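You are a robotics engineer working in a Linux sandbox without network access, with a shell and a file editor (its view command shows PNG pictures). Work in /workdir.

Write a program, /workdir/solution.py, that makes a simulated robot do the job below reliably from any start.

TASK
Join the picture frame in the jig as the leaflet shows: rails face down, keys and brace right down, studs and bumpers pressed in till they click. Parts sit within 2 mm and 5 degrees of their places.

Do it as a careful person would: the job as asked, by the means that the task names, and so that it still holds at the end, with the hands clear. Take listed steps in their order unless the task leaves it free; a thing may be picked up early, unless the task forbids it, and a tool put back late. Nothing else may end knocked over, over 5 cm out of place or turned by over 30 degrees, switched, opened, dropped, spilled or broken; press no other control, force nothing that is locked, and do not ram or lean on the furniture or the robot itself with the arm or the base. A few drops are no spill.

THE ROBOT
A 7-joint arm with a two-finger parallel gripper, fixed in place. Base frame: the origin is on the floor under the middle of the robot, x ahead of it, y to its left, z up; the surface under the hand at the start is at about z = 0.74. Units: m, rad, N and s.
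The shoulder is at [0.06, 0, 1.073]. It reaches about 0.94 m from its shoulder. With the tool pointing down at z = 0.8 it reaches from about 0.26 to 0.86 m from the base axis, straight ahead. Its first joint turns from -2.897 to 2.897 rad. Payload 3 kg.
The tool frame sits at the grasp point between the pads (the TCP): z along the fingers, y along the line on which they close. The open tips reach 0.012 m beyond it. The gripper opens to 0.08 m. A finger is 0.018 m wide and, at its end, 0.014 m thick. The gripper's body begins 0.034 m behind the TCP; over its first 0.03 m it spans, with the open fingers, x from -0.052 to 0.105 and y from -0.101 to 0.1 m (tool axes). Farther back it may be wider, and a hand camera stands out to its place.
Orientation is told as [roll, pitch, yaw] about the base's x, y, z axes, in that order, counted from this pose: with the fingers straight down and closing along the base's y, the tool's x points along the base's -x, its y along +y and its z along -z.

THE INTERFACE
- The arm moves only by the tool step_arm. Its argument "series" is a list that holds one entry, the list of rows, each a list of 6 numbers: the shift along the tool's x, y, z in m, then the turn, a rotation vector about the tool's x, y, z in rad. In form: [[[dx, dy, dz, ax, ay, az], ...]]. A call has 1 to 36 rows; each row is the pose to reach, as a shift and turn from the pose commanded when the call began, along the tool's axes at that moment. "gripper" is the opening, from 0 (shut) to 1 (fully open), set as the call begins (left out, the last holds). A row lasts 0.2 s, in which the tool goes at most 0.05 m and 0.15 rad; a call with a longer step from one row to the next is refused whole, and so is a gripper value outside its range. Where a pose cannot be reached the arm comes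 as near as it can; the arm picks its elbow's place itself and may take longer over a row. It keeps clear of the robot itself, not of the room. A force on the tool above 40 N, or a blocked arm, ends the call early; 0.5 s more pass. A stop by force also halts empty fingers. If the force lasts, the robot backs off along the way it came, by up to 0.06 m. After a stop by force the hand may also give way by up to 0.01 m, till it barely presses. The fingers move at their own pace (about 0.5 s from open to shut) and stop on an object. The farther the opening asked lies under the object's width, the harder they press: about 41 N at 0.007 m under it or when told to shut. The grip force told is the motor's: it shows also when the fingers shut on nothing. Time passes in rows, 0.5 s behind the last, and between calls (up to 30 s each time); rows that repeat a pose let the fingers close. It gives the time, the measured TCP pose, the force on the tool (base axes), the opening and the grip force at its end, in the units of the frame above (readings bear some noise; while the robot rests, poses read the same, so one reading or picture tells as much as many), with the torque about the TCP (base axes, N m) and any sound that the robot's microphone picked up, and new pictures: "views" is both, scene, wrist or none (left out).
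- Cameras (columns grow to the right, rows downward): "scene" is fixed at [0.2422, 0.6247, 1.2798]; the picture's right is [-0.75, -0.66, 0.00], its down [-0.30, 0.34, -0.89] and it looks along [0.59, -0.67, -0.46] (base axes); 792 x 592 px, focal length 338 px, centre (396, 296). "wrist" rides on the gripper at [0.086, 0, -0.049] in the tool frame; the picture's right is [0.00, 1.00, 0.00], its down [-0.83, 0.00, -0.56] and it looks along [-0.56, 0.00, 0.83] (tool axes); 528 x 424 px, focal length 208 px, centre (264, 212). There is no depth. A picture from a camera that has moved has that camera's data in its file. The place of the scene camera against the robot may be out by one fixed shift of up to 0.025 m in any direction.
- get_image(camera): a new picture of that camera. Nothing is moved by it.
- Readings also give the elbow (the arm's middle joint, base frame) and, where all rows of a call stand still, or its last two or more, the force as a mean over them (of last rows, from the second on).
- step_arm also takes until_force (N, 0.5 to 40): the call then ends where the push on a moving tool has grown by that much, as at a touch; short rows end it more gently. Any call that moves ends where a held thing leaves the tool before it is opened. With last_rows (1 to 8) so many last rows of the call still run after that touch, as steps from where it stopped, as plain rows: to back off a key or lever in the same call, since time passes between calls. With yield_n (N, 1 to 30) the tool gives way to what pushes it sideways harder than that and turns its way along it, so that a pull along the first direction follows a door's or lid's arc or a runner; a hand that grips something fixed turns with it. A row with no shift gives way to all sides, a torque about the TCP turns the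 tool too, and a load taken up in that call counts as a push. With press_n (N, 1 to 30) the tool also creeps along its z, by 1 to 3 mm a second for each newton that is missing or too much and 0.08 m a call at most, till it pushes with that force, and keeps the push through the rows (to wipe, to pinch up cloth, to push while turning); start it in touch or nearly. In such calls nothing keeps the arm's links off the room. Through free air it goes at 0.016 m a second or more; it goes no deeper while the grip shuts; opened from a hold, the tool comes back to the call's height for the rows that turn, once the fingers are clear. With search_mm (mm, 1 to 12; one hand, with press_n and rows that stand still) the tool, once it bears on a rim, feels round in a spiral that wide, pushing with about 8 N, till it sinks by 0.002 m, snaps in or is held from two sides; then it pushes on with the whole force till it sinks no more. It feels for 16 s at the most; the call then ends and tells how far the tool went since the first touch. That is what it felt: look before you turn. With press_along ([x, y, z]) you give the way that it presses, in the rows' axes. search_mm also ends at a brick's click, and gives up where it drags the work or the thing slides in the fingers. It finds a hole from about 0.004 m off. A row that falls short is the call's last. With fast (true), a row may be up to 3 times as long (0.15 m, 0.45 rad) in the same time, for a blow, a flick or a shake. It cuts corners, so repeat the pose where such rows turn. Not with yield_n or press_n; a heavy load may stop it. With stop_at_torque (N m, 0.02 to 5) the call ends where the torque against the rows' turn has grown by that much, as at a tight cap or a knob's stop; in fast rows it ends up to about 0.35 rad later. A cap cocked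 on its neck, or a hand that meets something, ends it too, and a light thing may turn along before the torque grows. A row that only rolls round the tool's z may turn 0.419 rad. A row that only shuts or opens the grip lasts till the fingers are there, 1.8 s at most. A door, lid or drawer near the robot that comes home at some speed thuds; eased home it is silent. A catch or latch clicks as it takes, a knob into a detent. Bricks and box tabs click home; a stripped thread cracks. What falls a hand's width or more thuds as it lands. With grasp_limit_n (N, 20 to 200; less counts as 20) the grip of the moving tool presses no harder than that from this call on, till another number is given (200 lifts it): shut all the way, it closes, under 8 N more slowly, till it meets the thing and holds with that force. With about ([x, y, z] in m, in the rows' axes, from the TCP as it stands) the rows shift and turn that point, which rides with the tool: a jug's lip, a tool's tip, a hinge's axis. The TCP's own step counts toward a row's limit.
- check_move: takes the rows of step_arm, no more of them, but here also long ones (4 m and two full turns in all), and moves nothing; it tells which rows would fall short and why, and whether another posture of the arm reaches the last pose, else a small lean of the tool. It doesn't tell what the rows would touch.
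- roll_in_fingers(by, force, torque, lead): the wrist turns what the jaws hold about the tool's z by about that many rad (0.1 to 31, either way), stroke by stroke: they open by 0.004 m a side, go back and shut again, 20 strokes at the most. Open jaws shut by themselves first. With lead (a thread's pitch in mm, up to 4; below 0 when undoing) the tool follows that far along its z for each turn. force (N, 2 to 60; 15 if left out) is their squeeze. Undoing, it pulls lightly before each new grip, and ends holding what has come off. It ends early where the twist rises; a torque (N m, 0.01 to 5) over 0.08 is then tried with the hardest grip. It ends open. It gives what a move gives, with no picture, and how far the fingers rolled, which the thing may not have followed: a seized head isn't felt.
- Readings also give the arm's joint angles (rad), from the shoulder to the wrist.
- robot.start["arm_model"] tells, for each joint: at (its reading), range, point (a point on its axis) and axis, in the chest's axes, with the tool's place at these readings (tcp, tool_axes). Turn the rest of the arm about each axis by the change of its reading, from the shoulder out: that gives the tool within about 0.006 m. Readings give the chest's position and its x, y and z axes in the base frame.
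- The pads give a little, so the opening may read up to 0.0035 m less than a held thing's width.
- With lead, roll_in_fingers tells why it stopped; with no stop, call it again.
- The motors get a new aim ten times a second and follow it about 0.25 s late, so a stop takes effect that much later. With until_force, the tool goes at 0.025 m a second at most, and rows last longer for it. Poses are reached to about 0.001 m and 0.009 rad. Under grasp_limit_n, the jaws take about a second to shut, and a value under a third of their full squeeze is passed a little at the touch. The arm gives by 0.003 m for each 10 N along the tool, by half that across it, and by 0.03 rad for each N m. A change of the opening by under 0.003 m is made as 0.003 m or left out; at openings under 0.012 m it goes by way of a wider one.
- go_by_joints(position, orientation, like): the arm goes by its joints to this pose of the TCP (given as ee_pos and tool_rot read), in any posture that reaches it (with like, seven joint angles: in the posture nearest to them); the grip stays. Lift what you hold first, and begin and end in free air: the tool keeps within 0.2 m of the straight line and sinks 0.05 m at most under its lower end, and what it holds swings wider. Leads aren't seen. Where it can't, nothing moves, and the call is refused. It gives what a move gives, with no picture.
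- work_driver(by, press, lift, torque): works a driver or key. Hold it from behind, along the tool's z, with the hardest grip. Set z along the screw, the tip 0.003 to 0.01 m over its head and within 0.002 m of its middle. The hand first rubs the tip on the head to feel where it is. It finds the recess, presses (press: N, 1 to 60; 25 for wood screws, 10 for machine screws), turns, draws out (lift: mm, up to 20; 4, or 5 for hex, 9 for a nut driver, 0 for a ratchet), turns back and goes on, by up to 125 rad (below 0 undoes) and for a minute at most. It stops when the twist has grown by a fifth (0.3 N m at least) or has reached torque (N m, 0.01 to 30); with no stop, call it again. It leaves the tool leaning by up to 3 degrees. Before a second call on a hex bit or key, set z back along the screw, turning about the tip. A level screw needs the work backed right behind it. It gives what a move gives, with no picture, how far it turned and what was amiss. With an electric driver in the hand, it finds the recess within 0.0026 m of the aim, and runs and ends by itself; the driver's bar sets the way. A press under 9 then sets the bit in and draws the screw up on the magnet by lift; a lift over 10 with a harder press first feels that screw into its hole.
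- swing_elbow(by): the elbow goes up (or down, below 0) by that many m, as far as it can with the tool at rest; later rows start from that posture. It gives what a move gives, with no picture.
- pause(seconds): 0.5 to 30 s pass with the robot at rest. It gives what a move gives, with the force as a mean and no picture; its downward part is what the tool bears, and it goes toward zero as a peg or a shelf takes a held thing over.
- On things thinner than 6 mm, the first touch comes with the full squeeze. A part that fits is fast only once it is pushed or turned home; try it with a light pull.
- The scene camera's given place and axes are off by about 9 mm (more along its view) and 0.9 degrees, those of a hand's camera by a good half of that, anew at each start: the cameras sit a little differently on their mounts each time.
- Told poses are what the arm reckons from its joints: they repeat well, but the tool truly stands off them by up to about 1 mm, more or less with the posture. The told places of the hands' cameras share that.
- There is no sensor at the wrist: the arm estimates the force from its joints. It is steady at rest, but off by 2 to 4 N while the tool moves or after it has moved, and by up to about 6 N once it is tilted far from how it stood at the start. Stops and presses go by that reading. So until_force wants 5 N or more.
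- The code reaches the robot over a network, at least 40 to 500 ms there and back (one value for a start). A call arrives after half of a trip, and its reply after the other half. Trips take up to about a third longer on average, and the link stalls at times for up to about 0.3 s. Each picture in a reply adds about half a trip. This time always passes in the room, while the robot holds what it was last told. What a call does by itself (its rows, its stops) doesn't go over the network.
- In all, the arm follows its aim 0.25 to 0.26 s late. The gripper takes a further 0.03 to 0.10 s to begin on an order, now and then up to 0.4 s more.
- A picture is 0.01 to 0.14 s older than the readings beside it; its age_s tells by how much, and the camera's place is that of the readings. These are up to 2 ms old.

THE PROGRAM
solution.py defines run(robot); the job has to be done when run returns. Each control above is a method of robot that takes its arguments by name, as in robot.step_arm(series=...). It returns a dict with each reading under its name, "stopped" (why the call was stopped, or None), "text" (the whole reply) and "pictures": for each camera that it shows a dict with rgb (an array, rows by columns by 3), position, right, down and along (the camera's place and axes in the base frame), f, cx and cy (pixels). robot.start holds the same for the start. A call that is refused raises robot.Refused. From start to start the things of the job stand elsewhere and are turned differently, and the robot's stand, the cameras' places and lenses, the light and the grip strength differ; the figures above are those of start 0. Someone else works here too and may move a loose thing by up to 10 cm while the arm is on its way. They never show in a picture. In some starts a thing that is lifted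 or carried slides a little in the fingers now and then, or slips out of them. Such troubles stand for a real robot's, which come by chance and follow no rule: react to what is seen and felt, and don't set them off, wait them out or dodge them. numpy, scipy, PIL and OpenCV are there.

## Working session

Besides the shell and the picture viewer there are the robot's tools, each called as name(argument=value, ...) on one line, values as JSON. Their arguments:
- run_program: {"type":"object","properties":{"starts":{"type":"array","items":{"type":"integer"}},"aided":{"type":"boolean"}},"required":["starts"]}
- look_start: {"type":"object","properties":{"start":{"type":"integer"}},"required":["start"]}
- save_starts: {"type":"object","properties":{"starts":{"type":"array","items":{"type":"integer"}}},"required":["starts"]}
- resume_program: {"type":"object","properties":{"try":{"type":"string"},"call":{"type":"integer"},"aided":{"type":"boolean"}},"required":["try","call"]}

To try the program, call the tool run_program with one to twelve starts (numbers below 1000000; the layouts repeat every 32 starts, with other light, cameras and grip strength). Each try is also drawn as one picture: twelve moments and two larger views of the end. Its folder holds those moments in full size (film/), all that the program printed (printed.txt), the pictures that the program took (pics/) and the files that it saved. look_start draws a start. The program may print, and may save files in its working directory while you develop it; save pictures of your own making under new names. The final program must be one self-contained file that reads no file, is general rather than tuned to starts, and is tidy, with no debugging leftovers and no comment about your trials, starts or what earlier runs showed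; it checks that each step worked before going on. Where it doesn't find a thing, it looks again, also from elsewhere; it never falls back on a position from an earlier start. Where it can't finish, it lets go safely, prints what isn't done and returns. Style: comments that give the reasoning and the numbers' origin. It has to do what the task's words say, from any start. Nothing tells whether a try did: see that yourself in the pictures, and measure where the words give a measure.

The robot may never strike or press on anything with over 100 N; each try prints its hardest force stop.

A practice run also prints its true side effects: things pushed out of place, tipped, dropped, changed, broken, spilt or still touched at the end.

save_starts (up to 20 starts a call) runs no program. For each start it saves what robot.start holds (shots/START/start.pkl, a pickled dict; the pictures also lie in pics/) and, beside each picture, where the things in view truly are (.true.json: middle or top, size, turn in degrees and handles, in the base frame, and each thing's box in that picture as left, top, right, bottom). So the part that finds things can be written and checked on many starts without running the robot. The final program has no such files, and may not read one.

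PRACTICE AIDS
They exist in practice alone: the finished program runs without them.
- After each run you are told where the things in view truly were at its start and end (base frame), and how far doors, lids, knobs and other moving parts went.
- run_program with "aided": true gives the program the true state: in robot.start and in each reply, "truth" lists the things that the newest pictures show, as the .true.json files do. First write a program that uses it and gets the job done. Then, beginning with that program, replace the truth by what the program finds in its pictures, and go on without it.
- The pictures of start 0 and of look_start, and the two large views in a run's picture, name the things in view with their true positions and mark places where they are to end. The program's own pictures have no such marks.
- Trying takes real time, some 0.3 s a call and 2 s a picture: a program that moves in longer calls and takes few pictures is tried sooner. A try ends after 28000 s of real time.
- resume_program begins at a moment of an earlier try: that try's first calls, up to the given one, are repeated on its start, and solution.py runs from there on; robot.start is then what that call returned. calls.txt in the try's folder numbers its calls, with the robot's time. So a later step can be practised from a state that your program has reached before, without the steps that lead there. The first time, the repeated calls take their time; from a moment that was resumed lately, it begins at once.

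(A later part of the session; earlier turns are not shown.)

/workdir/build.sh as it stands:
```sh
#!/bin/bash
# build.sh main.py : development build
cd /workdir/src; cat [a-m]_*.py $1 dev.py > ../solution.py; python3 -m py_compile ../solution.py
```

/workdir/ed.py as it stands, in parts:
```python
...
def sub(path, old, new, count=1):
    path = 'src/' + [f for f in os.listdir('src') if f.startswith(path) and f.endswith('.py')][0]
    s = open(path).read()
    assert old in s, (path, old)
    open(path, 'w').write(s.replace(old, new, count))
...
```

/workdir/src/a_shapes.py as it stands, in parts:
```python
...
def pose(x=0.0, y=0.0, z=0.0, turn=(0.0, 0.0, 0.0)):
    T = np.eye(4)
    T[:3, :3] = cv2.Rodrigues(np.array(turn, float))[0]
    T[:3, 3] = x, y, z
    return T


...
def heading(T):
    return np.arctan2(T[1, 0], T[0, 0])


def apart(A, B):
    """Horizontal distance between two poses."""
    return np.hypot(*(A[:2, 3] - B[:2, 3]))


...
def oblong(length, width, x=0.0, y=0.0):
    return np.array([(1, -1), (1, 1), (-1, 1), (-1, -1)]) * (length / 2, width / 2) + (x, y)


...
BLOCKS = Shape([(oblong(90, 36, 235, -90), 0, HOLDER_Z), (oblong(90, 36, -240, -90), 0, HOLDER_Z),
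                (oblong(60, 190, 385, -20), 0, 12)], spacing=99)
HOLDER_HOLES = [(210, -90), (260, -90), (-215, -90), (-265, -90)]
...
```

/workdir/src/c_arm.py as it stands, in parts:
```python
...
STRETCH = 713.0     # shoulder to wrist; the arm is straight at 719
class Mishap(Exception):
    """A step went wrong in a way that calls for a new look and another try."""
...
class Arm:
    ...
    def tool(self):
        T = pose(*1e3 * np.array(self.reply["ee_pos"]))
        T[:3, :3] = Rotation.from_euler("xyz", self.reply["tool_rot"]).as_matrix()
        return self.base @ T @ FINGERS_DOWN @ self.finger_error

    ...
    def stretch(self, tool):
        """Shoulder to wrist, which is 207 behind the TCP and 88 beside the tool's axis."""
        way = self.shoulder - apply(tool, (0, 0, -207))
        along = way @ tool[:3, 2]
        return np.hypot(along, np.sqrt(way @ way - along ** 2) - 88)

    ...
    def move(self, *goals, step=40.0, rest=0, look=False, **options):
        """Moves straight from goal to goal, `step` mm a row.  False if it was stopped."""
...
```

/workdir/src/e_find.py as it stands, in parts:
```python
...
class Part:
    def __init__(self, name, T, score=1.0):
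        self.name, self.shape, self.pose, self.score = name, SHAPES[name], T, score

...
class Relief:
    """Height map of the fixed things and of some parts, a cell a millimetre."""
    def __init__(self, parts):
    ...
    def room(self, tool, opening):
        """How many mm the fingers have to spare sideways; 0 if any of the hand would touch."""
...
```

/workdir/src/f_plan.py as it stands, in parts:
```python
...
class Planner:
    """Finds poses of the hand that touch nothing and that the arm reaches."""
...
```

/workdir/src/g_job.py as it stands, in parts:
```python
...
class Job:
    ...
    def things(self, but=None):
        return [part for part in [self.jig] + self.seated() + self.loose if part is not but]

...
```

```bash
cd /workdir && cat src/f_plan.py src/dev.py
```

```text
# ---------------------------------------------------------------- choosing a hold

class Seat:
    """Where a part belongs.  It is let go `proud` mm above that, and then pressed home."""

    def __init__(self, name, T, proud):
        self.name, self.pose, self.proud = name, T, proud
        self.part, self.tries = None, 0
        self.in_doubt = False       # a part was let go here, but not found to sit right

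    @property
    def entry(self):
        return raised(self.pose, self.proud)

    @property
    def spot(self):
        return np.r_[self.pose[:2, 3], FRAME_Z]


def all_seats():
    """The seats in the leaflet's order; the rail with two holes lies toward the reader."""
    return ([Seat("bottom rail", flat(0, -71.5, FRAME_Z, 0), 6),
             Seat("plain rail", flat(0, 71.5, FRAME_Z, PI), 6)]
            + [Seat("short rail", flat(101.5 * side, 0, FRAME_Z, side * PI / 2), 6) for side in (-1, 1)]
            + [Seat("key", flat(99 * sx, 69 * sy, FRAME_Z, -sx * sy * PI / 4), 8) for sx, sy in CORNER_SIGNS]
            + [Seat("brace", flat(0, 0, FRAME_Z, PI / 2), 8)]
            + [Seat("stud", flat(101.5 * side, 0, FRAME_Z + 16, 0), 4) for side in (-1, 1)]
            + [Seat("bumper", flat(62 * side, -71.5, FRAME_Z + 11.6, 0), 4) for side in (-1, 1)])


def sits(seat, view):
    """Whether a view shows the seat's part in its place."""
    def shown(material, points):
        uv = view.project(apply(seat.pose, points) + shifts_within(3, 0.5)[:, None])
        u, v = np.int32(uv.clip(0, view.size - 1)).T
        return view.colour(material)[v, u].mean(0)

    shape = SHAPES[seat.name]
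    if seat.name == "key":
        # Only its top shows: yellow there, and not in the notches at its waist.
        score = np.max(shown("yellow", [(x, y, 0) for x in (-8, -5, 5, 8) for y in (-2.5, 2.5)])
                       - shown("yellow", [(x, y, 0) for x in (-2, 2) for y in (-6, 6)]))
        note("SEATED", seat.name, np.zeros(3), score)  #D
        return score > 0.7
    if shape.long:
        # Its neighbours hide its sides, so it is told by the outline of its top.
        T, score, _ = fit_edges(shape, seat.pose, [view], (1.5, 1.5, 0.1, 1e-4, 1e-4, 0.01), (6, 3, 2, 1.5))
        score *= shown("wood", [(x, y, 0) for x in (-40, -25, 25, 40) for y in (-6, 6)]).max()
    else:
        part = best_fit([(seat.name, seat.pose)], [view], 3)
        T, score = part.pose, part.score
    off = twist(inv(seat.pose) @ T)
    note("SEATED", seat.name, off[:3], np.degrees(off[3:]), score)  #D
    return score > 0.35 and np.hypot(*off[:2]) < 3.5 and abs(off[5]) < 0.06


def symmetries(name):
    if SHAPES[name].round:
        return [flat(0, 0, 0, k * PI / 12) for k in range(24)]
    if "rail" in name:
        return [np.eye(4)]
    return [over @ flat(0, 0, 0, turn) for turn in (0, PI)
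            for over in (np.eye(4), pose(z=-14, turn=(PI, 0, 0)))]


class Hold:
    """A pose of the tool for taking a part, with the opening on the way down.  One that is not
    `sure` may turn the part as the fingers close, and serves only to lay it elsewhere."""

    def __init__(self, part, tool, width, cost, sure):
        self.tool, self.width, self.cost, self.sure, self.opening = tool, width, cost, sure, None
        self.held = inv(tool) @ part.pose


def tip_drop(tilt):
    """How far the fingers' lowest corner lies under the TCP."""
    return TIP * np.cos(tilt) + 9 * abs(np.sin(tilt))


def bar_holds(part):
    """Across a rail or the brace; off-centre, tilted or rolled only for room or reach."""
    brace, half = part.name == "brace", part.shape.high[0]
    width = 22 if brace else 27
    # The brace is held shallow so that it can enter its pockets while held.
    grips = [(6.5, 0, 0), (11, 0, 0.5)] if brace else [(11, 0, 0)]
    grips += [(min(11, -part.shape.low[2] - 1.3 - (width / 2 + 18) * np.sin(roll)), side * roll, 4 + 15 * roll)
              for roll in (0.14, 0.2, 0.26) for side in (-1, 1)]
    for offset in np.arange(-60, 61, 10):
        # The pads stay clear of the mitres and of the pocket in the middle of a long rail.
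        if abs(offset) > half - (30 if brace else 40) or (half > 100 and abs(offset) < 16):
            continue
        for yaw, tilt, (depth, roll, extra) in itertools.product((0, PI), (0, 0.25, -0.25, 0.5, -0.45, 0.7), grips):
            if not roll or abs(tilt) < 0.3:
                tool = pose(offset, 0, -depth, (roll, 0, 0)) @ hand(0, 0, tip_drop(tilt), yaw, tilt)
                yield Hold(part, part.pose @ tool, width, abs(offset) / 40 + 5 * abs(tilt) + extra, not roll)


def small_holds(part, ground):
    """Holds on a key, stud or bumper.  One that lies is taken with the hand tilted by about
    45 degrees, so that tilting the other way brings it upright."""
    T, shape = part.pose, part.shape
    points, axis = apply(T, shape.vertices), T[:3, 2]
    standing, low = abs(axis[2]) > 0.7, max(points[:, 2].min(), ground) + 1.5
    # Each way of closing the fingers, and whether it leaves the part's pose in them certain.
    if standing and shape.round:
        ways = [(k * PI / 12, True) for k in range(12)]
        low = max(low, points[:, 2].max() - 9) if axis[2] > 0 else low
    elif standing:
        ways = [(heading(T) + turn, turn == 0) for turn in (0, 0.3, -0.3, PI / 2)]
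        low = points[:, 2].max() - 6.5
    else:
        across = np.arctan2(axis[1], axis[0]) + PI / 2
        ways = [(across + turn, turn == 0) for turn in np.arange(12) * PI / 12]
    for (way, sure), flip in itertools.product(ways, (-PI / 2, PI / 2)):
        closing, along = (np.array([np.cos(a), np.sin(a)]) for a in (way, way + flip))
        span = points[:, :2] @ closing
        grips = [(tilt, 0) for tilt in (0, 0.35, -0.35, -0.52, 0.6, 0.79, 0.87)]
        for tilt, offset in (grips if sure else grips[:3]) + [(0, d) for d in (3, -3, 6, -6)]:
            aim = part.middle
            if shape.round and not standing and abs(closing @ axis[:2]) < 0.7:
                # With a tilt it is held near its top, so that the pin stands out beyond the pads.
                aim = apply(T, (0, 0, -2 if abs(tilt) > 0.5 else -7))
            tool = hand(0, 0, low + tip_drop(tilt), way + flip, tilt)
            tool[:2, 3] = ((span.max() + span.min()) / 2 * closing + (aim[:2] @ along + offset) * along
                           - 3.3 * tool[:2, 2])
            cost = abs(offset) / 3 + abs(tilt) * (0.5 if sure and axis[2] < 0.7 else 6)
            if not sure:
                cost += 1 + np.ptp(span) / 10 + 3 * abs(np.sin(2 * (way - ways[0][0])))
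            yield Hold(part, tool, np.ptp(span), cost, sure and not offset)


class Planner:
    """Finds poses of the hand that touch nothing and that the arm reaches."""

    def __init__(self, arm, others):
        self.arm, self.others, self.relief = arm, others, Relief(others)

    def strain(self, tool):
        """A cost for poses that are near the arm's limits or near the leaflet, which may shift."""
        return (3 * ramp(self.arm.stretch(tool), STRETCH - 16, STRETCH)
                + 0.15 * abs(self.arm.wrist_yaw(tool) - 0.3)
                + 1.5 * near_leaflet(apply(tool, HAND_BODY), 100))

    def picks(self, part):
        """The holds for which there is room, the best first."""
        relief, found = Relief(self.others + [part]), []
        ground = min(self.relief.height(part.middle), part.middle[2] - 5)
        for hold in bar_holds(part) if part.shape.long else small_holds(part, ground):
            if self.arm.stretch(hold.tool) > STRETCH or not self.relief.room(hold.tool, hold.width + 1):
                continue
            room, play = max((relief.room(hold.tool, hold.width + 2 * play), play) for play in (2, 3, 4.5, 7))
            if room:
                hold.opening = hold.width + 2 * play
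                hold.cost += 4 / room + self.strain(hold.tool)
                found.append(hold)
        return sorted(found, key=lambda hold: hold.cost)

    def delivery(self, name, held, width, target):
        """The best (cost, symmetry) for bringing a held part to a target, or None."""
        options = []
        for symmetry in symmetries(name):
            tool = target @ symmetry @ inv(held)
            if tool[2, 2] < -0.48 and abs(tool[2, 1]) < 0.15:
                room = self.relief.room(tool, width + 6)
                if room:
                    # Tilted toward the robot or sideways, the wrist stays well bent.
                    bearing = self.arm.bearing(tool[:3, 3])
                    outward = tool[:2, 2] @ (np.cos(bearing), np.sin(bearing))
                    cost = 2 / room + self.strain(tool) + 3 * max(outward, 0) + 2 * (1 + tool[2, 2])
                    options.append((cost, tool, symmetry))
        for cost, tool, symmetry in sorted(options, key=lambda option: option[0]):
            if self.arm.reaches(tool):
                return cost, symmetry
        return None

    def direct(self, part, seat):
        """The best hold with which a part can go straight to its seat, or None."""
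        best, least = None, np.inf
        for hold in self.picks(part):
            if hold.cost > least:
                break
            way = hold.sure and self.delivery(part.name, hold.held, hold.width, seat.entry)
            if way and hold.cost + way[0] < least and self.arm.reaches(hold.tool):
                best, least = hold, hold.cost + way[0]
        return best

    def settled_tilt(self, name, held):
        """The hand's tilt at which a held part is nearest to a way of resting, and how far off
        that is: flat, or for studs and bumpers lying or on their pins."""
        def off(tilt):
            upright = np.clip((hand(0, 0, 0, 0, tilt) @ held)[2, 2], -1, 1)
            if SHAPES[name].round:
                return min(np.arcsin(abs(upright)), np.arccos(upright) + 0.04)
            return np.arccos(abs(upright))

        tilt = min(np.arange(-26, 44) * 0.02, key=lambda tilt: off(tilt) + 0.1 * abs(tilt))
        return tilt, off(tilt)

    def rest_stop(self, name, held, width, seat, near):
        """A pose of the tool for laying a held part on free board, from where it can go on."""
        tilt, shape = self.settled_tilt(name, held)[0], SHAPES[name]
        spots = [(side * x, y) for side in (-1, 1) for x in (200, 250, 300, 350) for y in (-20, 30, 80)]
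        spots += [(x, -230) for x in (-250, -150, 0, 150, 250)]
        for x, y in sorted(spots, key=lambda s: np.hypot(s[0] - near[0], s[1] - near[1]) + 300 * (s[1] < -99)):
            ground = self.relief.height(np.array([x, y]))
            if ground > 0 or self.relief.height(np.array([x, y]), 28) > ground:
                continue
            for yaw in sorted(np.arange(8) * PI / 4, key=lambda a: abs(wrap(a - PI / 2))):
                tool = hand(0, 0, 0, yaw, tilt)
                points = apply(tool @ held, shape.vertices)
                z = ground + max(0.3 - points[:, 2].min(), 1.5 + tip_drop(tilt))
                tool[:3, 3] = *((x, y) - apply(tool @ held, shape.middle)[:2]), z
                T = tool @ held
                if shape.round and T[2, 2] < 0.9:
                    laid = resting(name, x, y, ground, np.arctan2(-T[1, 2], -T[0, 2]), LYING)
                else:
                    laid = resting(name, x, y, ground, heading(T), UPRIGHT)
                under = self.relief.height(apply(laid, shape.points), 5)
                if (np.all(under == ground) and self.relief.room(tool, width + 14) >= 3
                        and self.arm.reaches(tool) and self.direct(Part(name, laid), seat)):
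                    return tool, laid
        return None

    def indirect(self, part):
        """The best hold for first laying a part down elsewhere or another way up, or None."""
        holds = self.picks(part)
        for hold in holds:
            hold.cost += 6 * self.settled_tilt(part.name, hold.held)[1]
        for hold in sorted(holds, key=lambda hold: hold.cost):
            if self.arm.reaches(hold.tool):
                return hold
        return None

    def push(self, part):
        """The shortest push with the shut fingers that brings a part to where it can be taken:
        the tool's first pose and the shift, or None."""
        shape, relief = part.shape, Relief(self.others + [part])
        points = apply(part.pose, shape.points)
        under, across = points[:, 2].min(), np.arctan2(*part.pose[1::-1, 2]) + PI / 2
        # A bar goes straight only along or across itself; a stud or bumper that lies would roll.
        angles = heading(part.pose) + np.arange(4) * PI / 2 if shape.long else sorted(
            np.arange(24) * PI / 12, key=lambda angle: abs(np.cos(angle - across)))
        for distance, angle in itertools.product((20, 35, 50, 80), angles):
            way = np.array([np.cos(angle), np.sin(angle), 0])
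            path = np.arange(4, distance + 1, 4)[:, None] * way
            if self.relief.height(points + path[:, None]).max() > under + 2:
                continue
            moved = Part(part.name, pose(*path[-1]) @ part.pose)
            moved.pose = raised(moved.pose, self.relief.height(points + path[-1]).max() - under)
            behind = part.middle + way * (((points - part.middle) @ way).min() - 12)
            for yaw, lift in itertools.product((angle, angle + PI), (2.5, 6)):
                tool = hand(*behind[:2], under + lift + TIP, yaw)
                if (relief.room(tool, 0) and all(self.relief.room(pose(*p) @ tool, 0) for p in path)
                        and self.arm.reaches(tool) and self.indirect(moved)):
                    return tool, path[-1], moved
        return None


# ---- development harness
import pickle as _pickle, time as _time, traceback as _tb
STD = {'stopped','text','time_s','ee_pos','tool_rot','contact_force','ft_torque','grip_width','gripper_force','joint angles','elbow',"joints allow a turn about the tool's z of",'chest position','chest axes','pictures','truth','mean force'}
_LOG = []
_F = [None]
def _fmt(a):
    if isinstance(a, np.ndarray): return np.array2string(a, precision=2, suppress_small=True, max_line_width=300, separator=' ')
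    if isinstance(a, (float, np.floating)): return '%.2f' % a
    if isinstance(a, list): return '[' + ' '.join(_fmt(b) for b in a) + ']'
    return str(a)
def note(*a):
    s = '#%d ' % (len(_LOG) + _BASE[0]) + ' '.join(_fmt(x) for x in a)
    if _F[0]: _F[0].write(s + '\n'); _F[0].flush()
    else: print(s)
class _Rec:
    def __init__(s, r):
        s._r = r; s.start = {**(RESUME[2] if RESUME else {}), **{k: v for k, v in r.start.items() if k != 'pictures' or not RESUME}}; s.Refused = r.Refused
    def __getattr__(s, n):
        f = getattr(s._r, n)
        def g(**k):
            r = f(**k); d = dict(r)
            d['pictures'] = {c: {**p, 'rgb': cv2.imencode('.png', p['rgb'])[1]} for c, p in (r.get('pictures') or {}).items()}
            _LOG.append((n, k, d)); return r
        return g
def save_state(job):
    a = job.arm; _pickle.dump((a.base, a.mount_error, a.told_mount, a.grey, [], a.finger_error), open('state.pkl', 'wb'))
_CK = {}
def checkpoint(job):
    a = job.arm
    _CK[len(_LOG) + _BASE[0]] = _pickle.dumps(dict(arm={k: v for k, v in vars(a).items() if k not in ('robot', 'reply', 'load')},
        load=a.load and (next(n for n, s in SHAPES.items() if s is a.load[0]), a.load[1]),
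        loose=[(p.name, p.pose) for p in job.loose], seats=[s.part and s.part.pose for s in job.seats], lost_at=job.lost_at, jig=job.jig.pose, taken_for=job.taken_for and job.seats.index(job.taken_for), taken_at=job.taken_at))
    note('checkpoint')
_BASE = [0]
RESUME = None
def resumed(job):
    if not RESUME: return False
    d = _pickle.loads(RESUME[1]); vars(job.arm).update(d['arm']); _BASE[0] = RESUME[0]
    job.arm.load = d['load'] and (SHAPES[d['load'][0]], d['load'][1])
    job.loose = [Part(*p) for p in d['loose']]; job.lost_at, job.taken_at = d['lost_at'], d['taken_at']
    job.shift_jig(d['jig']); job.taken_for = None if d['taken_for'] is None else job.seats[d['taken_for']]
    for s, T in zip(job.seats, d['seats']): s.part = None if T is None else Part(s.name, T)
    return True
_NM = {'key': 'dovetail key', 'brace': 'pine brace', 'stud': 'hanging stud', 'bumper': 'rubber bumper'}
def true_hold(arm, name):
    out = []
    for t in arm.reply.get('truth', []):
        if t['name'] == _NM.get(name, name) and arm.reply.get('pictures'):
            T = arm.tool @ arm.load[1]
            d = arm.tool[:3, :3].T @ (apply(arm.base, 1e3 * np.array(t['centre'])) - apply(T, arm.load[0].middle))
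            if np.linalg.norm(d) < 25: out += ['TRUE', d.round(1), 'tilt', t['tilt'], 'vs', int(round(np.degrees(np.arccos(np.clip(T[2, 2], -1, 1)))))]
    return out
_run = run
def run(robot):
    _F[0] = open('notes.txt', 'w'); t = _time.process_time()
    try: _run(_Rec(robot))
    except Exception: note(_tb.format_exc()); print(_tb.format_exc()[-600:])
    finally:
        note('cpu', _time.process_time() - t)
        _pickle.dump((dict(robot.start), _LOG), open('log.pkl', 'wb')); _pickle.dump(_CK, open('ck.pkl', 'wb'))
```

```bash
cd /workdir && cat src/g_job.py
```

```text
# ---------------------------------------------------------------- the job

# Camera places (x, y) from which the board and the table around it are seen.
SURVEY = [(300, 40), (300, -150), (200, -260), (-200, -260), (-330, -140), (-330, 20)]
WIDE_SURVEY = [(0, -40), (450, -60), (450, -260), (0, -330), (-480, -260), (-480, -40), (170, 60), (-170, 60)]
TRIES = 14          # for each seat; turning a part over takes two or three


class Job:
    def __init__(self, robot):
        self.arm = Arm(robot)
        self.jig, self.seats, self.loose = Part("jig", np.eye(4)), all_seats(), []
        self.lost_at = None     # where a part was last known to be
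        self.taken_at = None    # the tool's pose as it closed on the held part
        self.taken_for = None   # the seat that the held part is meant for

    # ------------------------------------------------------------ moving about

    def seated(self):
        return [seat.part for seat in self.seats if seat.part]

    def things(self, but=None):
        return [part for part in [self.jig] + self.seated() + self.loose if part is not but]

    def outline(self, opening):
        """Points over the hand and what it holds, in the tool's frame."""
        arm = self.arm
        finger = FINGER[::3] + (0, max(arm.opening, opening or 0) / 2, 0)
        load = [apply(arm.load[1], arm.load[0].points)] if arm.load else []
        return np.vstack([HAND_BODY, finger, finger * (1, -1, 1)] + load)

    def go(self, goal, opening=None, **options):
        """Up, across and down, no higher than it takes to pass over everything, so that a part
        that slips has little way to fall."""
        arm, relief, points = self.arm, Relief(self.things()), self.outline(opening)
        here = arm.tool
        # A long way also clears whatever may have been put on the board unseen.
        floor = 28 if apart(here, goal) > 25 else TABLE_Z
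        for height in range(int(min(here[2, 3], goal[2, 3])), 240, 6):
            ends = [raised(T, max(height - T[2, 3], 0)) for T in (here, goal)]
            sweep = np.vstack([apply(T, points) for T in ends[:1] + arm.line(*ends, 8.0, 0.06)])
            if sweep[:, 2].min() > floor and relief.clears(sweep, 5, 5) and not near_leaflet(sweep, 0):
                break
        way = [T for T, end in zip(ends, (here, goal)) if T[2, 3] > end[2, 3] + 1]
        # A move that begins under load ends off by as much as the arm gave, so it is repeated.
        for goals in (way + [goal], [goal]):
            arrived = arm.move(*goals, opening=opening, **options)
            self.check_load()
            if not arrived:
                break
            if np.linalg.norm((arm.tool - goal)[:3, 3]) < 4:
                return
        raise Mishap(f"the arm fell short ({arm.stopped})")

    def look_down(self, point, height, yaw, opening=None):
        """A view from `height` above a point, or from as much higher as the hand needs."""
        x, y = point[:2] - 8 * np.array([np.cos(yaw), np.sin(yaw)])
        tool, relief = self.arm.camera_at(x, y, point[2] + height, yaw), Relief(self.things())
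        points = apply(tool, self.outline(opening))
        self.go(raised(tool, max(np.max(relief.height(points, 5) + 6 - points[:, 2]), 0)), opening, look=True)
        return self.arm.view()

    def feel(self, goal, force, step=2.0):
        """Goes slowly toward a pose till the push grows by `force`.  Returns how far above it
        the tool has stopped."""
        self.arm.move(goal, step=step, until_force=force)
        self.check_load()
        return self.arm.tool[2, 3] - goal[2, 3]

    def check_load(self):
        arm = self.arm
        if arm.load and ("left the tool" in arm.stopped or arm.opening < 4):
            self.lost_at, arm.load = apply(arm.tool @ arm.load[1], arm.load[0].middle), None
            raise Mishap("the part slipped out of the fingers")

    def rise(self):
        """Goes up clear of everything, empty-handed, and sets the elbow right."""
        arm = self.arm
        if arm.tool[2, 3] < 70:
            arm.move(raised(arm.tool, 80 - arm.tool[2, 3]))
        x, y = arm.tool[:2, 3]
        if arm.elbow_astray():
            self.go(hand(np.clip(x, -300, 300), np.clip(y, -60, 0), 150, arm.bearing((x, y))))
            arm.raise_elbow()

    # ------------------------------------------------------------ finding

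    def missing(self):
        names = [seat.name for seat in self.seats if not seat.part]
        for part in self.loose:
            if part.name in names:
                names.remove(part.name)
        return names

    def look_round(self, places):
        views = []
        for x, y in places:
            self.go(self.arm.camera_at(x, y, 270, PI / 2, 0.25), 80, look=True)
            views.append(self.arm.view())
        return views

    def survey(self, views):
        self.loose += find_parts(views, self.missing(), self.things())

    def get_bearings(self):
        """Finds the jig, the board and the parts."""
        arm = self.arm
        for _ in range(4):
            find_jig(arm)
            arm.raise_elbow()
            if calibrate(arm):
                break
        else:
            raise Stuck("the jig's corners are not to be made out")
        save_state(self)  #D
        views = self.look_round(SURVEY)
        board = find_board(views)
        if np.hypot(*board[:2, 3]) < 6 and abs(heading(board)) < 0.02:
            self.survey(views)
        else:
            arm.base = inv(board) @ arm.base
            self.shift_jig(inv(board))
            save_state(self)  #D

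    def shift_jig(self, T):
        change = T @ inv(self.jig.pose)
        for thing in [self.jig] + self.seats + self.seated():
            thing.pose = change @ thing.pose

    def check_jig(self, view):
        """The jig is loose too: if its corners are not where they were, it is looked for."""
        T, found = fit_jig(self.jig.pose, view, self.seated())
        if found is None or (found > 0.5 and apart(T, self.jig.pose) < 2):
            return
        for shift in (0, 100, -100):
            view = self.look_down(self.jig.middle + (shift, -80, 0), 240, PI / 2)
            score, T = match_corners(view, (-350, -300, 350, 300), 0, 2.0)
            T, found = fit_jig(T, view, self.seated())
            if score > 0.3 and found and found > 0.5:
                self.shift_jig(T)
                raise Mishap("the jig has moved")
        raise Stuck("the jig is no longer to be seen")

    def find(self, seat):
        """The loose parts for a seat, the nearest first.  One that got lost is looked for at once, as it
        may lie in the way: first round where it was, then everywhere."""
        def parts():
            return [part for part in self.loose if part.name == seat.name]

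        if self.lost_at is not None:
            x, y, self.lost_at = self.lost_at[0], min(self.lost_at[1], 60), None
            self.survey(self.look_round([(x, y - 70), (x + 30, y + 20)]))
        if not parts():
            # It may have been mistaken for another part.
            self.loose = []
            self.survey(self.look_round(SURVEY))
        if not parts():
            self.survey(self.look_round(WIDE_SURVEY))
        if not parts():
            raise Mishap(f"no {seat.name} is to be seen")
        return sorted(parts(), key=lambda part: apart(part.pose, seat.pose))

    def relocate(self, part, views, reach):
        """Corrects a loose part's pose from close views; one that is gone is forgotten."""
        x, y, _ = part.middle
        relief = Relief([thing for thing in self.things(part) if thing.shape.long])
        # Parts that look alike from afar are told apart now.
        alike = next((names for names in (LONG_RAILS, ("key", "stud")) if part.name in names), [part.name])
        names = [name for name in alike if any(seat.name == name and not seat.part for seat in self.seats)]
        if part.shape.long:
            seen = locate_bar(names, x, y, heading(part.pose), views, relief, reach)
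        else:
            seen = locate_small(names, x, y, views, relief, reach)
        note("relocate", part.name, part.middle, "->", seen.name, seen.middle, np.degrees(heading(seen.pose)), "up %.3f" % seen.pose[2, 2], seen.score)  #D
        if seen.score < (0.3 if seen.name == "stud" else 0.42):
            self.loose.remove(part)
            self.lost_at = part.middle
            raise Mishap(f"the {part.name} is not where it was")
        name = part.name
        for other in self.loose:
            if other.name == seen.name != name and name in LONG_RAILS:
                other.name, other.shape = name, part.shape
        vars(part).update(vars(seen))
        if seen.name != name:
            raise Mishap(f"what looked like a {name} is a {seen.name}")

    # ------------------------------------------------------------ taking and holding

    def choose_hold(self, part, seat):
        """The best hold on a part, or None, and whether it leads straight to the seat."""
        planner = Planner(self.arm, self.things(part))
        hold = planner.direct(part, seat)
        direct, hold = hold is not None, hold or planner.indirect(part)
        if hold: note("hold", part.name, "direct" if direct else "indirect", twist(hold.held)[:3], "yaw", np.degrees(self.arm.wrist_yaw(hold.tool)), "tilt", np.degrees(np.arcsin(hold.tool[2, 0])), "open", hold.opening, "cost", hold.cost)  #D
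        return hold, direct

    def push_free(self, part):
        """Pushes a part that can't be taken where it lies away from its neighbours."""
        arm, plan = self.arm, Planner(self.arm, self.things(part)).push(part)
        if plan is None:
            raise Mishap(f"there is no room or reach for taking the {part.name}")
        tool, shift, moved = plan
        note("push", part.name, tool[:3, 3], shift)  #D
        self.go(raised(tool, 30), 0)
        if self.feel(tool, 8, 2.5) < 2:
            self.feel(pose(*shift) @ tool, 12, 3.0)
            part.pose = moved.pose
        arm.move(raised(arm.tool, 40), step=10)

    def take(self, parts, seat):
        """Picks up one of some parts, or sets one free.  Returns whether the hand now holds a
        part that can go straight to the seat."""
        arm = self.arm
        for part in parts:
            if hold := self.choose_hold(part, seat)[0]:
                break
        else:
            part = parts[seat.tries % len(parts)]
        top = np.r_[part.middle[:2], apply(part.pose, part.shape.vertices)[:, 2].max()]
        # Long parts are seen from higher up and from over their end, to get them in whole.
        yaw, long = yaw_of(hold.tool) if hold else arm.bearing(top), part.shape.long
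        back = (part.shape.high[0] - 22) * long * np.array([np.cos(yaw), np.sin(yaw), 0])
        views = [self.look_down(top - back, 150 if long else 95, yaw, 80)]
        self.relocate(part, views, 8)
        hold = self.choose_hold(part, seat)[0]
        if hold is None:
            self.push_free(part)
            return False
        # The last look is from right over the hold.
        self.go(raised(hold.tool, 30), look=True)
        self.relocate(part, views + [arm.view()], 3)
        hold, direct = self.choose_hold(part, seat)
        if hold is None:
            self.push_free(part)
            return False
        above = raised(hold.tool, top[2] + 6 + tip_drop(0.6) - hold.tool[2, 3])
        arm.move(arm.tool, opening=hold.opening)
        self.go(above, rest=1)
        if self.feel(hold.tool, 8, 2.5) > 2.5:
            arm.move(above)
            raise Mishap(f"the fingers met something beside the {part.name}")
        arm.move(arm.tool, opening=0, rest=3)
        note("grip", arm.opening, hold.width, arm.reply["gripper_force"], twist(inv(hold.tool) @ arm.tool))  #D
        if not (-4.5 < arm.opening - hold.width < 2 if hold.sure else 9 < arm.opening < hold.width + 2):
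            self.let_go(hold.opening)
            raise Mishap(f"the fingers missed the {part.name}")
        # Closing has centred and squared the part; the rest follows from the hand's true pose.
        off = twist(inv(arm.tool) @ hold.tool) * (1, 0, 1, 0, 1, 0)
        arm.load, self.taken_at, self.taken_for = (part.shape, untwist(off) @ hold.held), arm.tool, seat
        self.loose.remove(part)
        arm.move(raised(arm.tool, 12), step=6, look=direct)
        self.check_load()
        if direct:
            self.check_hold(part.name, arm.view())
        return direct

    def let_go(self, opening):
        arm = self.arm
        arm.load = None
        arm.move(arm.tool, opening=opening, rest=3)
        arm.move(raised(arm.tool, 25), step=10)

    def check_hold(self, name, view):
        """Sees whether the held part has slid between the pads, and if so where it is now."""
        shape, held = self.arm.load
        T, score = locate_held(name, held, view)
        change = twist(pose(z=-5) @ T @ inv(held) @ pose(z=5))  #D
        note("in hand", name, score, change[:3], np.degrees(change[3:]), true_hold(self.arm, name))  #D
        self.arm.load = shape, T

    def lay_down(self):
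        """Lays the held part on free board, so that it can be taken afresh."""
        arm, held, seat = self.arm, self.arm.load[1], self.taken_for
        stop = Planner(arm, self.things()).rest_stop(seat.name, held, arm.opening, seat, arm.tool[:2, 3])
        tool, laid = stop or (self.taken_at, self.taken_at @ held)
        note("lay down", seat.name, stop is not None, tool[:3, 3], np.degrees(arm.wrist_yaw(tool)), np.degrees(np.arcsin(tool[2, 0])))  #D
        self.go(raised(tool, 12))
        self.feel(raised(tool, -0.3), 6, 1.5)
        self.let_go(arm.opening + (14 if stop else 6))
        self.loose.append(Part(seat.name, laid))

    # ------------------------------------------------------------ fitting

    def orient(self, seat):
        """Chooses among the ways in which a symmetric part can go into its seat."""
        arm, (shape, held) = self.arm, self.arm.load
        # A part that sits deeper in the fingers than planned is let go a little higher.
        way = Planner(arm, self.things()).delivery(seat.name, held, arm.opening + 1, raised(seat.entry, 2.2))
        if way is None:
            raise Mishap(f"held so, the {seat.name} can't be brought to its place")
        arm.load = shape, held @ inv(way[1])

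    def aim(self, target, proud):
        """The tool's pose that brings the held part `proud` mm over a place."""
        return raised(target, proud) @ inv(self.arm.load[1])

    def hover(self, target, proud):
        """Brings the held part exactly over a place.  The joints stick within a millimetre of
        their aim, so the move is repeated with what is left of the error."""
        arm, goal, corners = self.arm, self.aim(target, proud), self.arm.load[0].vertices
        self.go(raised(goal, 6))
        for lift in (2.5, 0, 0, 0, 0):
            arm.move(raised(goal, lift), step=2, rest=1)
            self.check_load()
            error = apply(arm.tool @ arm.load[1], corners) - apply(target, corners)
            note("  hover", lift, np.hypot(*error.T[:2]).max())  #D
            if not lift and np.hypot(*error.T[:2]).max() < 0.35:
                break

    def measure_rails(self, view, near):
        """Corrects the poses of the seated rails from their edges near a point."""
        self.check_jig(view)
        for seat in self.seats[:4]:
            shape, T = seat.part.shape, seat.part.pose
            close = np.linalg.norm(apply(T, shape.points) - near, axis=1) < 45
            # Two mitres meet in one line, which tells nothing of either.
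            x, y = np.abs(shape.points[:, 0]), shape.points[:, 1]
            close &= np.abs(x + y + 13.5 - shape.high[0]) > 0.5
            # The wider search is for a rail that has been pushed about in the jig.
            T, found, count = max((fit_edges(shape, T, [view], (0.8, 0.8, 0.02, 1e-4, 1e-4, 0.003), reaches, select=close)
                                   for reaches in ((3, 2, 1.5), (7, 4, 2, 1.5))), key=lambda fit: round(fit[1], 1))
            if count > 8:
                note("  rail", seat.name, twist(inv(seat.pose) @ T)[:2], 1e3 * twist(inv(seat.pose) @ T)[5], found, count)  #D
            if count > 8 and found > 0.5:
                seat.part.pose = T
            elif count > 15 and found < 0.3:
                raise Mishap(f"the {seat.name} is not to be made out in the jig")

    def place_of(self, seat):
        """A seat as it truly lies, from the rails that form it."""
        if seat.name == "brace":
            near, far = (apply(rail.part.pose, (0, 7, 0)) for rail in self.seats[:2])
            return flat(*(near + far)[:2] / 2, FRAME_Z, np.arctan2(*(far - near)[1::-1]))
        rails = [rail for rail in self.seats[:4] if np.min(np.linalg.norm(
            apply(rail.pose, rail.part.shape.points)[:, :2] - seat.pose[:2, 3], axis=1)) < 8]
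        moved = [twist(inv(seat.pose) @ rail.part.pose @ inv(rail.pose) @ seat.pose) for rail in rails]
        note("  place", *[m[:2] for m in moved])  #D
        return seat.pose @ untwist(np.mean(moved, 0) * (1, 1, 0, 0, 0, 1))

    def fit_rail(self, seat):
        arm = self.arm
        self.go(self.aim(seat.pose, 27), look=True)
        self.check_hold(seat.name, arm.view())
        self.check_jig(arm.view())
        # A short rail comes down outside its place, clear of the mitres, to just over the jig's
        # corners.  Sliding inward, its mitres then set the long rails right.
        outside = seat.pose @ pose(y=-4 if seat.name == "short rail" else 0)
        self.go(self.aim(outside, 27), rest=1)
        if self.feel(self.aim(outside, 11.5), 8) < 2:
            self.feel(self.aim(seat.pose, 11.5), 10, 1.0)
            self.feel(self.aim(seat.pose, -1.5), 10, 1.5)
        note("rail at", twist(inv(seat.pose) @ arm.tool @ arm.load[1]), arm.reply["contact_force"])  #D
        if (arm.tool @ arm.load[1])[2, 3] > FRAME_Z + seat.proud:
            raise Mishap(f"the {seat.name} caught on its way down")
        self.let_go(arm.opening + 8)

    def fit_inlay(self, seat):
        """Sets a key, the brace, a stud or a bumper well into its place and lets it go."""
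        arm, depth = self.arm, 9 if SHAPES[seat.name].round else 14
        if seat.name == "brace":
            self.go(self.aim(seat.pose, depth + 12), look=True)
            view = arm.view()
        else:
            view = self.look_down(seat.spot, 85, yaw_of(self.aim(seat.pose, 0)))
            self.measure_rails(view, seat.spot)
            if seat.tries > 1 and sits(seat, view):
                seat.in_doubt = True
                raise Mishap(f"there is a {seat.name} in that place already")
        self.check_hold(seat.name, view)
        target = self.place_of(seat)
        self.hover(target, depth + 1.5)
        entry = self.aim(target, seat.proud)
        if seat.name != "brace":
            tips = entry[2, 3] - tip_drop(np.arcsin(entry[2, 0]))
            entry = raised(entry, np.clip(FRAME_Z + 1 - tips, 0, 2.2))
        left = self.feel(entry, 7, 1.0)
        note("left", seat.name, left, twist(inv(entry) @ arm.tool)[:2], true_hold(self.arm, seat.name))  #D
        if left > 1.5:
            arm.run([arm.tool] * 3, press_n=8, search_mm=3, press_along=(-arm.tool[2, :3]).tolist())
            self.check_load()
            left = arm.tool[2, 3] - entry[2, 3]
            note("searched", left, (arm.tool - entry)[:2, 3], arm.stopped[:40])  #D
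            if left > 1.5:
                arm.move(raised(arm.tool, 20), step=5, look=True)
                self.check_load()
                self.check_hold(seat.name, arm.view())
                raise Mishap(f"the {seat.name} did not find its way in")
        self.let_go(arm.opening + 6)

    def press(self, seat):
        """Presses a part home with the shut fingertips, a stud or bumper till it clicks.
        Returns whether it is down."""
        arm, clicks = self.arm, SHAPES[seat.name].round
        tool = hand(*seat.spot[:2], seat.pose[2, 3] + TIP, heading(self.jig.pose) + PI / 2)
        self.go(raised(tool, seat.proud + 11), 0)
        height = self.feel(raised(tool, -3), 6, 1.5) - 3
        note("touch", height)  #D
        # Higher up lies something that is not in its place; lower down the place is empty.
        if not -2.2 < height < seat.proud + 4:
            return False
        for force in (24, 30, 30) if clicks else (15, 30):
            if not arm.clicked if clicks else height > 0.4:
                arm.run([arm.tool] * 10, press_n=force)
                height = arm.tool[2, 3] - tool[2, 3]
                note("pressed", force, height, arm.reply["contact_force"], arm.clicked)  #D
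        arm.move(raised(arm.tool, 30), step=6)
        return height < (1.6 if clicks and arm.clicked else 1)

    def look_at_seat(self, seat):
        return self.look_down(seat.spot, 100, heading(self.jig.pose) + PI / 2, 80)

    def fill(self, seat):
        """One try at getting a part into its seat."""
        arm = self.arm
        again, seat.in_doubt = seat.in_doubt and sits(seat, self.look_at_seat(seat)), False
        if not again:
            parts = self.find(seat)
            if seat.name == "brace":
                for spot in apply(seat.pose, [(-65, 0, 0), (65, 0, 0)]):
                    self.measure_rails(self.look_down(spot, 85, heading(seat.pose), 80), spot)
            if not self.take(parts, seat):
                return
            self.orient(seat)
            arm.clicked = False
            (self.fit_rail if "rail" in seat.name else self.fit_inlay)(seat)
        seat.part, spot = Part(seat.name, seat.pose), seat.spot
        try:
            down, view = self.press(seat), self.look_at_seat(seat)
            self.check_jig(view)
            if not (sits(seat, view) and down):
                raise Mishap(f"the {seat.name} does not sit right")
        except Mishap:
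            seat.part, seat.in_doubt, self.lost_at = None, not again, spot
            raise
        self.lost_at = None

    def inspect(self):
        """Looks over the whole frame, and closely at what seems amiss.  A seat whose part has
        gone counts as empty again."""
        views = [self.look_down(apply(self.jig.pose, (x, -65, FRAME_Z)), 150,
                                heading(self.jig.pose) + PI / 2, 80) for x in (-55, 55)]
        self.check_jig(views[1])
        for seat in self.seats:
            if seat.part and not sits(seat, views[int(apply(inv(self.jig.pose), seat.spot)[0] > 0)]):
                if not sits(seat, self.look_at_seat(seat)):
                    seat.part, self.lost_at = None, seat.spot
                    raise Mishap(f"the {seat.name} is no longer in its place")

    def work(self):
        arm = self.arm
        if not resumed(self):  #D
            self.get_bearings()
        for _ in range(80):
            seat = next((seat for seat in self.seats if not seat.part), None)
            try:
                checkpoint(self)  #D
                if seat:
                    seat.tries += 1
                    if seat.tries > TRIES:
                        raise Stuck(f"the {seat.name} would not go in")
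                if arm.load:
                    self.lay_down()
                self.rise()
                # Repeated trouble may come from a part that was fitted before.
                if not seat or seat.tries % 4 == 0:
                    self.inspect()
                if not seat:
                    return
                self.fill(seat)
            except Mishap as mishap:
                note("MISHAP", mishap)  #D
                print(f"Trying again: {mishap}.")
        raise Stuck("too much has gone wrong")

    def withdraw(self):
        """Sets down what is held and takes the hand away."""
        arm = self.arm
        if arm.load:
            self.go(raised(self.taken_at, 12))
            self.feel(self.taken_at, 6)
            self.let_go(arm.opening + 6)
        arm.move(raised(arm.tool, max(150 - arm.tool[2, 3], 1)))


def run(robot):
    job = Job(robot)
    try:
        job.work()
    except (Stuck, Mishap) as trouble:
        print(f"Giving up: {trouble}.  Not done:", ", ".join(s.name for s in job.seats if not s.part))
    try:
        job.withdraw()
    except Mishap as mishap:
        print(f"The hand could not withdraw: {mishap}.")
```

```bash
cd /workdir && cat ed.py summ.py tile.py && ls runs | tail -30 && grep -h "board" runs/01[45]_*/notes.txt | head -20
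```

```text
import os; os.chdir('/workdir')
def sub(path, old, new, count=1):
    path = 'src/' + [f for f in os.listdir('src') if f.startswith(path) and f.endswith('.py')][0]
    s = open(path).read()
    assert old in s, (path, old)
    open(path, 'w').write(s.replace(old, new, count))
def between(path, start, end, new):
    path = 'src/' + [f for f in os.listdir('src') if f.startswith(path) and f.endswith('.py')][0]
    s = open(path).read(); a = s.index(start); b = s.index(end, a) if end else len(s)
    open(path, 'w').write(s[:a] + new + s[b:])
"""compact digest of runs: summ.py PREFIX [-v]"""
import sys, glob, re, numpy as np
for d in sorted(glob.glob(f'/workdir/runs/{sys.argv[1]}*'), key=lambda d: (d.split('/')[-1][:3], int(d.split('start')[1].split('_')[0]))):
    try: T = open(d + '/notes.txt').read().splitlines()
    except FileNotFoundError: continue
    out = []
    for l in T:
        w = l.split()
        if len(w) < 2: continue
        n, k = w[0], w[1]
        if k == 'fingers': out.append('f' + ' '.join(w[2:]))
        elif k == 'MISHAP': out.append('\n   ' + n + ' !' + ' '.join(w[2:])[:60] + '\n  ')
        elif k == 'left': out.append('%s%.0f' % (w[2][:2], float(w[3])))
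        elif k == 'searched': out.append('(s%.0f %s)' % (float(w[2]), re.search(r'\[(.*?)\]', l).group(1)))
        elif k == 'rail' and w[2] == 'at':
            v = np.array(re.search(r'\[(.*?)\]', l).group(1).split(), float); out.append('r%.0f' % v[2])
        elif k == 'lay': out.append('lay')
        elif k == 'in':
            m = re.search(r'in hand \D+ (\S+) (\[.*?\]) (\[.*?\])(.*)', l); a = float(m[1])
            s = np.array(m[2][1:-1].split(), float); r = np.array(m[3][1:-1].split(), float)
            t = re.search(r'TRUE \[(.*?)\] tilt (\d+) vs (\d+)', l); off = False
            if t:
                v = np.array(t[1].split(), float); off = np.hypot(v[0] - s[0], v[2] - s[2]) > 2.6
            if np.hypot(s[0], s[2]) > 1.6 or abs(r[1]) > 3 or off or a < 0.3:
                out.append('\n   %s %s %.2f x%.1f z%.1f t%.0f%s\n  ' % (n, w[3], a, s[0], s[2], r[1], ' true x%.1f z%.1f %s/%s' % (v[0], v[2], t[2], t[3]) if t else ''))
        elif k == 'board' and (np.hypot(*map(float, re.search(r'\[(.*?)\]', l).group(1).split())) > 3 or float(w[-2]) < 0.7): out.append(l)
        elif k == 'SEATED':
            v = np.array(re.search(r'\[(.*?)\]', l).group(1).split(), float); s = float(w[-1])
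            if s < (.8 if w[2] == 'key' else .45) or np.hypot(*v[:2]) > 2.4: out.append('[%s %s off %.1f sc %.2f]' % (n, w[2], np.hypot(*v[:2]), s))
        elif k == 'pressed' and (int(w[2]) >= 30 or w[-1] == 'True'): out.append('P' + w[2] + w[-1][0])
        elif k == 'Traceback': out.append('CRASH')
        elif k == 'cpu': out.append('end' + n)
    print(d.split('/')[-1], re.sub(r'\n\s*\n', '\n', ' '.join(out)))
"""tile.py run:call[:x,y,z][:size] ... -> /tmp/m.png"""
from off import *
tiles = []; cache = {}
for a in sys.argv[1:]:
    p = a.split(':'); run = p[0]
    if run not in cache: cache[run] = load(run)
    arm, L, st, view = cache[run]; v = view(int(p[1]))
    size = int(p[3]) if len(p) > 3 else 110
    c = v.project(np.array(p[2].split(','), float)) if len(p) > 2 and p[2] not in ('', 'h') else np.array([264., 290.]) if len(p) > 2 and p[2] == 'h' else None
    if c is None: im = cv2.resize(bgr(v), (400, 320), interpolation=cv2.INTER_AREA)
    else: im = cv2.resize(cv2.getRectSubPix(bgr(v), (size, size), tuple(c)), (320, 320), interpolation=cv2.INTER_CUBIC)
    cv2.putText(im, run[9:] + ':' + p[1], (3, 14), 0, 0.5, (255, 255, 0), 1); tiles.append(im)
rows = [np.hstack(tiles[i:i + 4]) for i in range(0, len(tiles), 4)]; W = max(r.shape[1] for r in rows)
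cv2.imwrite('/tmp/m.png', np.vstack([np.pad(r, ((0, 0), (0, W - r.shape[1]), (0, 0))) for r in rows]))
010_start21
010_start28
010_start7
011_start3
012_start0
012_start14
013_start0
013_start1
013_start13
013_start15
013_start2
013_start4
013_start5
013_start6
014_start11
014_start12
014_start20
014_start21
014_start26
014_start27
014_start28
014_start7
015_start10
015_start11
015_start27
015_start28
015_start29
015_start3
015_start8
015_start9
#15 board [-0.81 -0.37] -0.06 0.50 0.75 204
#15 board [0.32 3.36] 0.55 0.49 0.57 174
#16 board [-0.68  1.54] -0.05 0.47 0.67 209
#15 board [-0.57  2.86] 0.00 0.48 0.47 228
#15 board [1.67 1.24] 0.16 0.47 0.69 279
#16 board [-1.03  1.03] 0.07 0.48 0.61 242
#15 board [-0.12  1.41] -0.11 0.47 0.57 214
#15 board [2.16 1.66] 0.10 0.44 0.54 212
#15 board [0.24 1.21] 0.14 0.47 0.64 258
#15 board [-0.13  6.72] -0.86 0.49 0.51 160
#16 board [-1.21  1.14] 0.13 0.48 0.57 245
#15 board [0.53 1.44] -0.13 0.48 0.56 216
#15 board [-1.14  1.51] -0.04 0.46 0.66 253
#16 board [1.46 1.89] 0.23 0.47 0.68 193
#16 board [1.35 1.62] -0.07 0.45 0.67 270
#15 board [1.81 1.76] -0.11 0.45 0.68 210
```

```bash
cd /workdir && cat > /tmp/e1.py <<'EOF'
from ed import *
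sub('a_', 'oblong(60, 190, 385, -20)', 'oblong(60, 200, 385, -20)')
sub('g_', '''        if np.hypot(*board[:2, 3]) < 6 and abs(heading(board)) < 0.02:
''', '''        # The board's far edges are good to some 7 mm only, so a small difference means nothing.
        if np.hypot(*board[:2, 3]) < 14 and abs(heading(board)) < 0.035:
''')
sub('f_', '''    def __init__(self, arm, others):
        self.arm, self.others, self.relief = arm, others, Relief(others)
''', '''    def __init__(self, arm, others, blocked=()):
        self.arm, self.others, self.relief, self.blocked = arm, others, Relief(others), blocked

    def has_failed(self, tool):
        """Whether the fingers have met something unseen in about this pose."""
        return any(apart(tool, other) < 8 and abs(tool[:3, 1] @ other[:3, 1]) > 0.97 for other in self.blocked)
''')
sub('f_', '''            if self.arm.stretch(hold.tool) > STRETCH or not self.relief.room(hold.tool, hold.width + 1):
                continue
''', '''            if (self.arm.stretch(hold.tool) > STRETCH or self.has_failed(hold.tool)
                    or not self.relief.room(hold.tool, hold.width + 1)):
                continue
''')
sub('g_', '''        self.taken_for = None   # the seat that the held part is meant for
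''', '''        self.taken_for = None   # the seat that the held part is meant for
        self.blocked = []       # holds on the way to which the fingers met something
''')
sub('g_', '''        planner = Planner(self.arm, self.things(part))
        hold = planner.direct''', '''        planner = Planner(self.arm, self.things(part), self.blocked)
        hold = planner.direct''')
sub('g_', '''        if plan is None:
            raise Mishap(f"there is no room''', '''        if plan is None:
            self.blocked = []
            raise Mishap(f"there is no room''')
sub('g_', '''            arm.move(above)
            raise Mishap(f"the fingers met''', '''            self.blocked.append(hold.tool)
            arm.move(above)
            raise Mishap(f"the fingers met''')
sub('g_', '''        for force in (24, 30, 30) if clicks else (15, 30):
            if not arm.clicked if clicks else height > 0.4:
''', '''        # The told height is good to half a millimetre: a harder press is for what is surely proud.
        for force in (24, 30, 30) if clicks else (15, 30):
            if not arm.clicked if clicks else height > (0.3 if force < 20 else 0.7):
''')
sub('g_', '''        self.lost_at = None

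    def inspect''', '''        self.lost_at, self.blocked = None, []

    def inspect''')
EOF
python /tmp/e1.py && ./build.sh && python -c "import solution" && python - <<'EOF'
import re
s=open('/workdir/summ.py').read()
s=s.replace("> 3 or float(w[-2]) < 0.7)", "> 5)")
s=s.replace("if s < (.8 if w[2] == 'key' else .45) or np.hypot(*v[:2]) > 2.4:", "if (s < (.8 if w[2] == 'key' else .45) or np.hypot(*v[:2]) > 2.4) and s > 0.1:")
open('/workdir/summ.py','w').write(s)
EOF
grep -n "^#25[0-9] " runs/015_start10/notes.txt | cut -c1-260
```

```text
575:#250   run 5 [98.8  82.93 84.44] -> [98.64 83.14 83.7 ] [0.30 -1.40 2.30] 80.00 {'gripper': 1.0}  []
576:#250   jig [0.14 0.68] 0.18 1.00 20
577:#250   fit stu 0.85 1.0,
578:#250 SEATED stud [-0.07  0.77 -0.04] [-0.02 -0.01  0.  ] 0.85
579:#250 checkpoint
580:#250 hold bumper direct [0. 0. 3.] yaw 9.98 tilt 0.00 open 31.90 cost 0.82
581:#251   run 13 [-276.73 -100.33   57.93] -> [-276.46 -100.4    57.55] [-0.70 1.20 1.00] 80.00 {'gripper': 1.0}  []
582:#251   fit bum 0.90 1.0, bum 0.48 0.6, bum 0.48 0.6, bum 0.48 0.6, bum 0.46 0.6, bum 0.43 0.6,
583:#251 relocate bumper [-232.92 -170.8     1.19] -> bumper [-232.78 -170.58    1.07] 0.00 up 1.000 0.90
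584:#251 hold bumper direct [-0.  0.  3.] yaw 10.00 tilt 0.00 open 31.90 cost 0.82
585:#252   run 5 [-232.78 -170.58   44.37] -> [-233.31 -170.22   44.8 ] [0.20 1.80 2.80] 80.00 {}  []
586:#252   fit bum 0.85 1.0, bum 0.47 0.6, bum 0.48 0.6, bum 0.46 0.6, bum 0.43 0.6, bum 0.42 0.6,
587:#252 relocate bumper [-232.78 -170.58    1.07] -> bumper [-232.74 -170.61    0.54] -0.00 up 1.000 0.85
588:#252 hold bumper direct [0. 0. 3.] yaw 10.01 tilt 0.00 open 31.91 cost 0.82
589:#253   run 1 [-233.31 -170.22   44.8 ] -> [-233.31 -170.12   44.9 ] [0.20 1.80 2.80] 31.70 {'gripper': 0.3988132567746881}  []
590:#254   run 2 [-232.74 -170.61   32.47] -> [-231.5  -170.82   32.5 ] [-1.40 0.00 1.30] 31.70 {}  []
591:#255   run 8 [-232.74 -170.61   13.84] -> [-233.39 -170.83   13.7 ] [-0.50 -2.20 0.80] 31.70 {'until_force': 8}  []
592:#256   run 4 [-233.39 -170.83   13.7 ] -> [-234.   -168.43   20.5 ] [2.20 1.90 6.80] 14.10 {'gripper': 0.0} stopped in row 1: the force on the tool passed its []
593:#256 grip 14.10 17.91 44.30 [-2.52 -0.   -6.65  0.   -0.01  0.  ]
594:#257   run 4 [-234.   -168.43   32.5 ] -> [-233.1  -169.22   30.3 ] [1.70 -0.70 1.60] 14.10 {}  []
595:#257   held [0.46 0.45 0.4 ] 0
596:#257 in hand bumper 0.46 [-0. -0. -0.] [0. 0. 0.] [TRUE [-0.2 -1.1 -1.2] tilt 10 vs 0]
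597:#258   run 11 [-86.07   7.91  76.28] -> [-86.71   7.97  76.77] [1.00 0.60 2.00] 14.10 {}  []
598:#258   jig [-0.72 -0.2 ] -0.15 0.91 32
599:#258   rail bottom rail [-0.08 -0.39] 1.55 0.96 55
600:#258   rail short rail [ 0.33 -0.09] 0.57 0.88 16
601:#258   held [0.44 0.43 0.41] 0
602:#258 in hand bumper 0.44 [ 0. -0.  0.] [0. 0. 0.] [TRUE [ 0.1 -0.8 -0.8] tilt 10 vs 0]
603:#258   place [-0.08 -0.49]
604:#259   run 5 [-62.73 -69.55  70.76] -> [-62.35 -69.88  70.21] [-1.80 0.50 1.70] 14.10 {}  []
```

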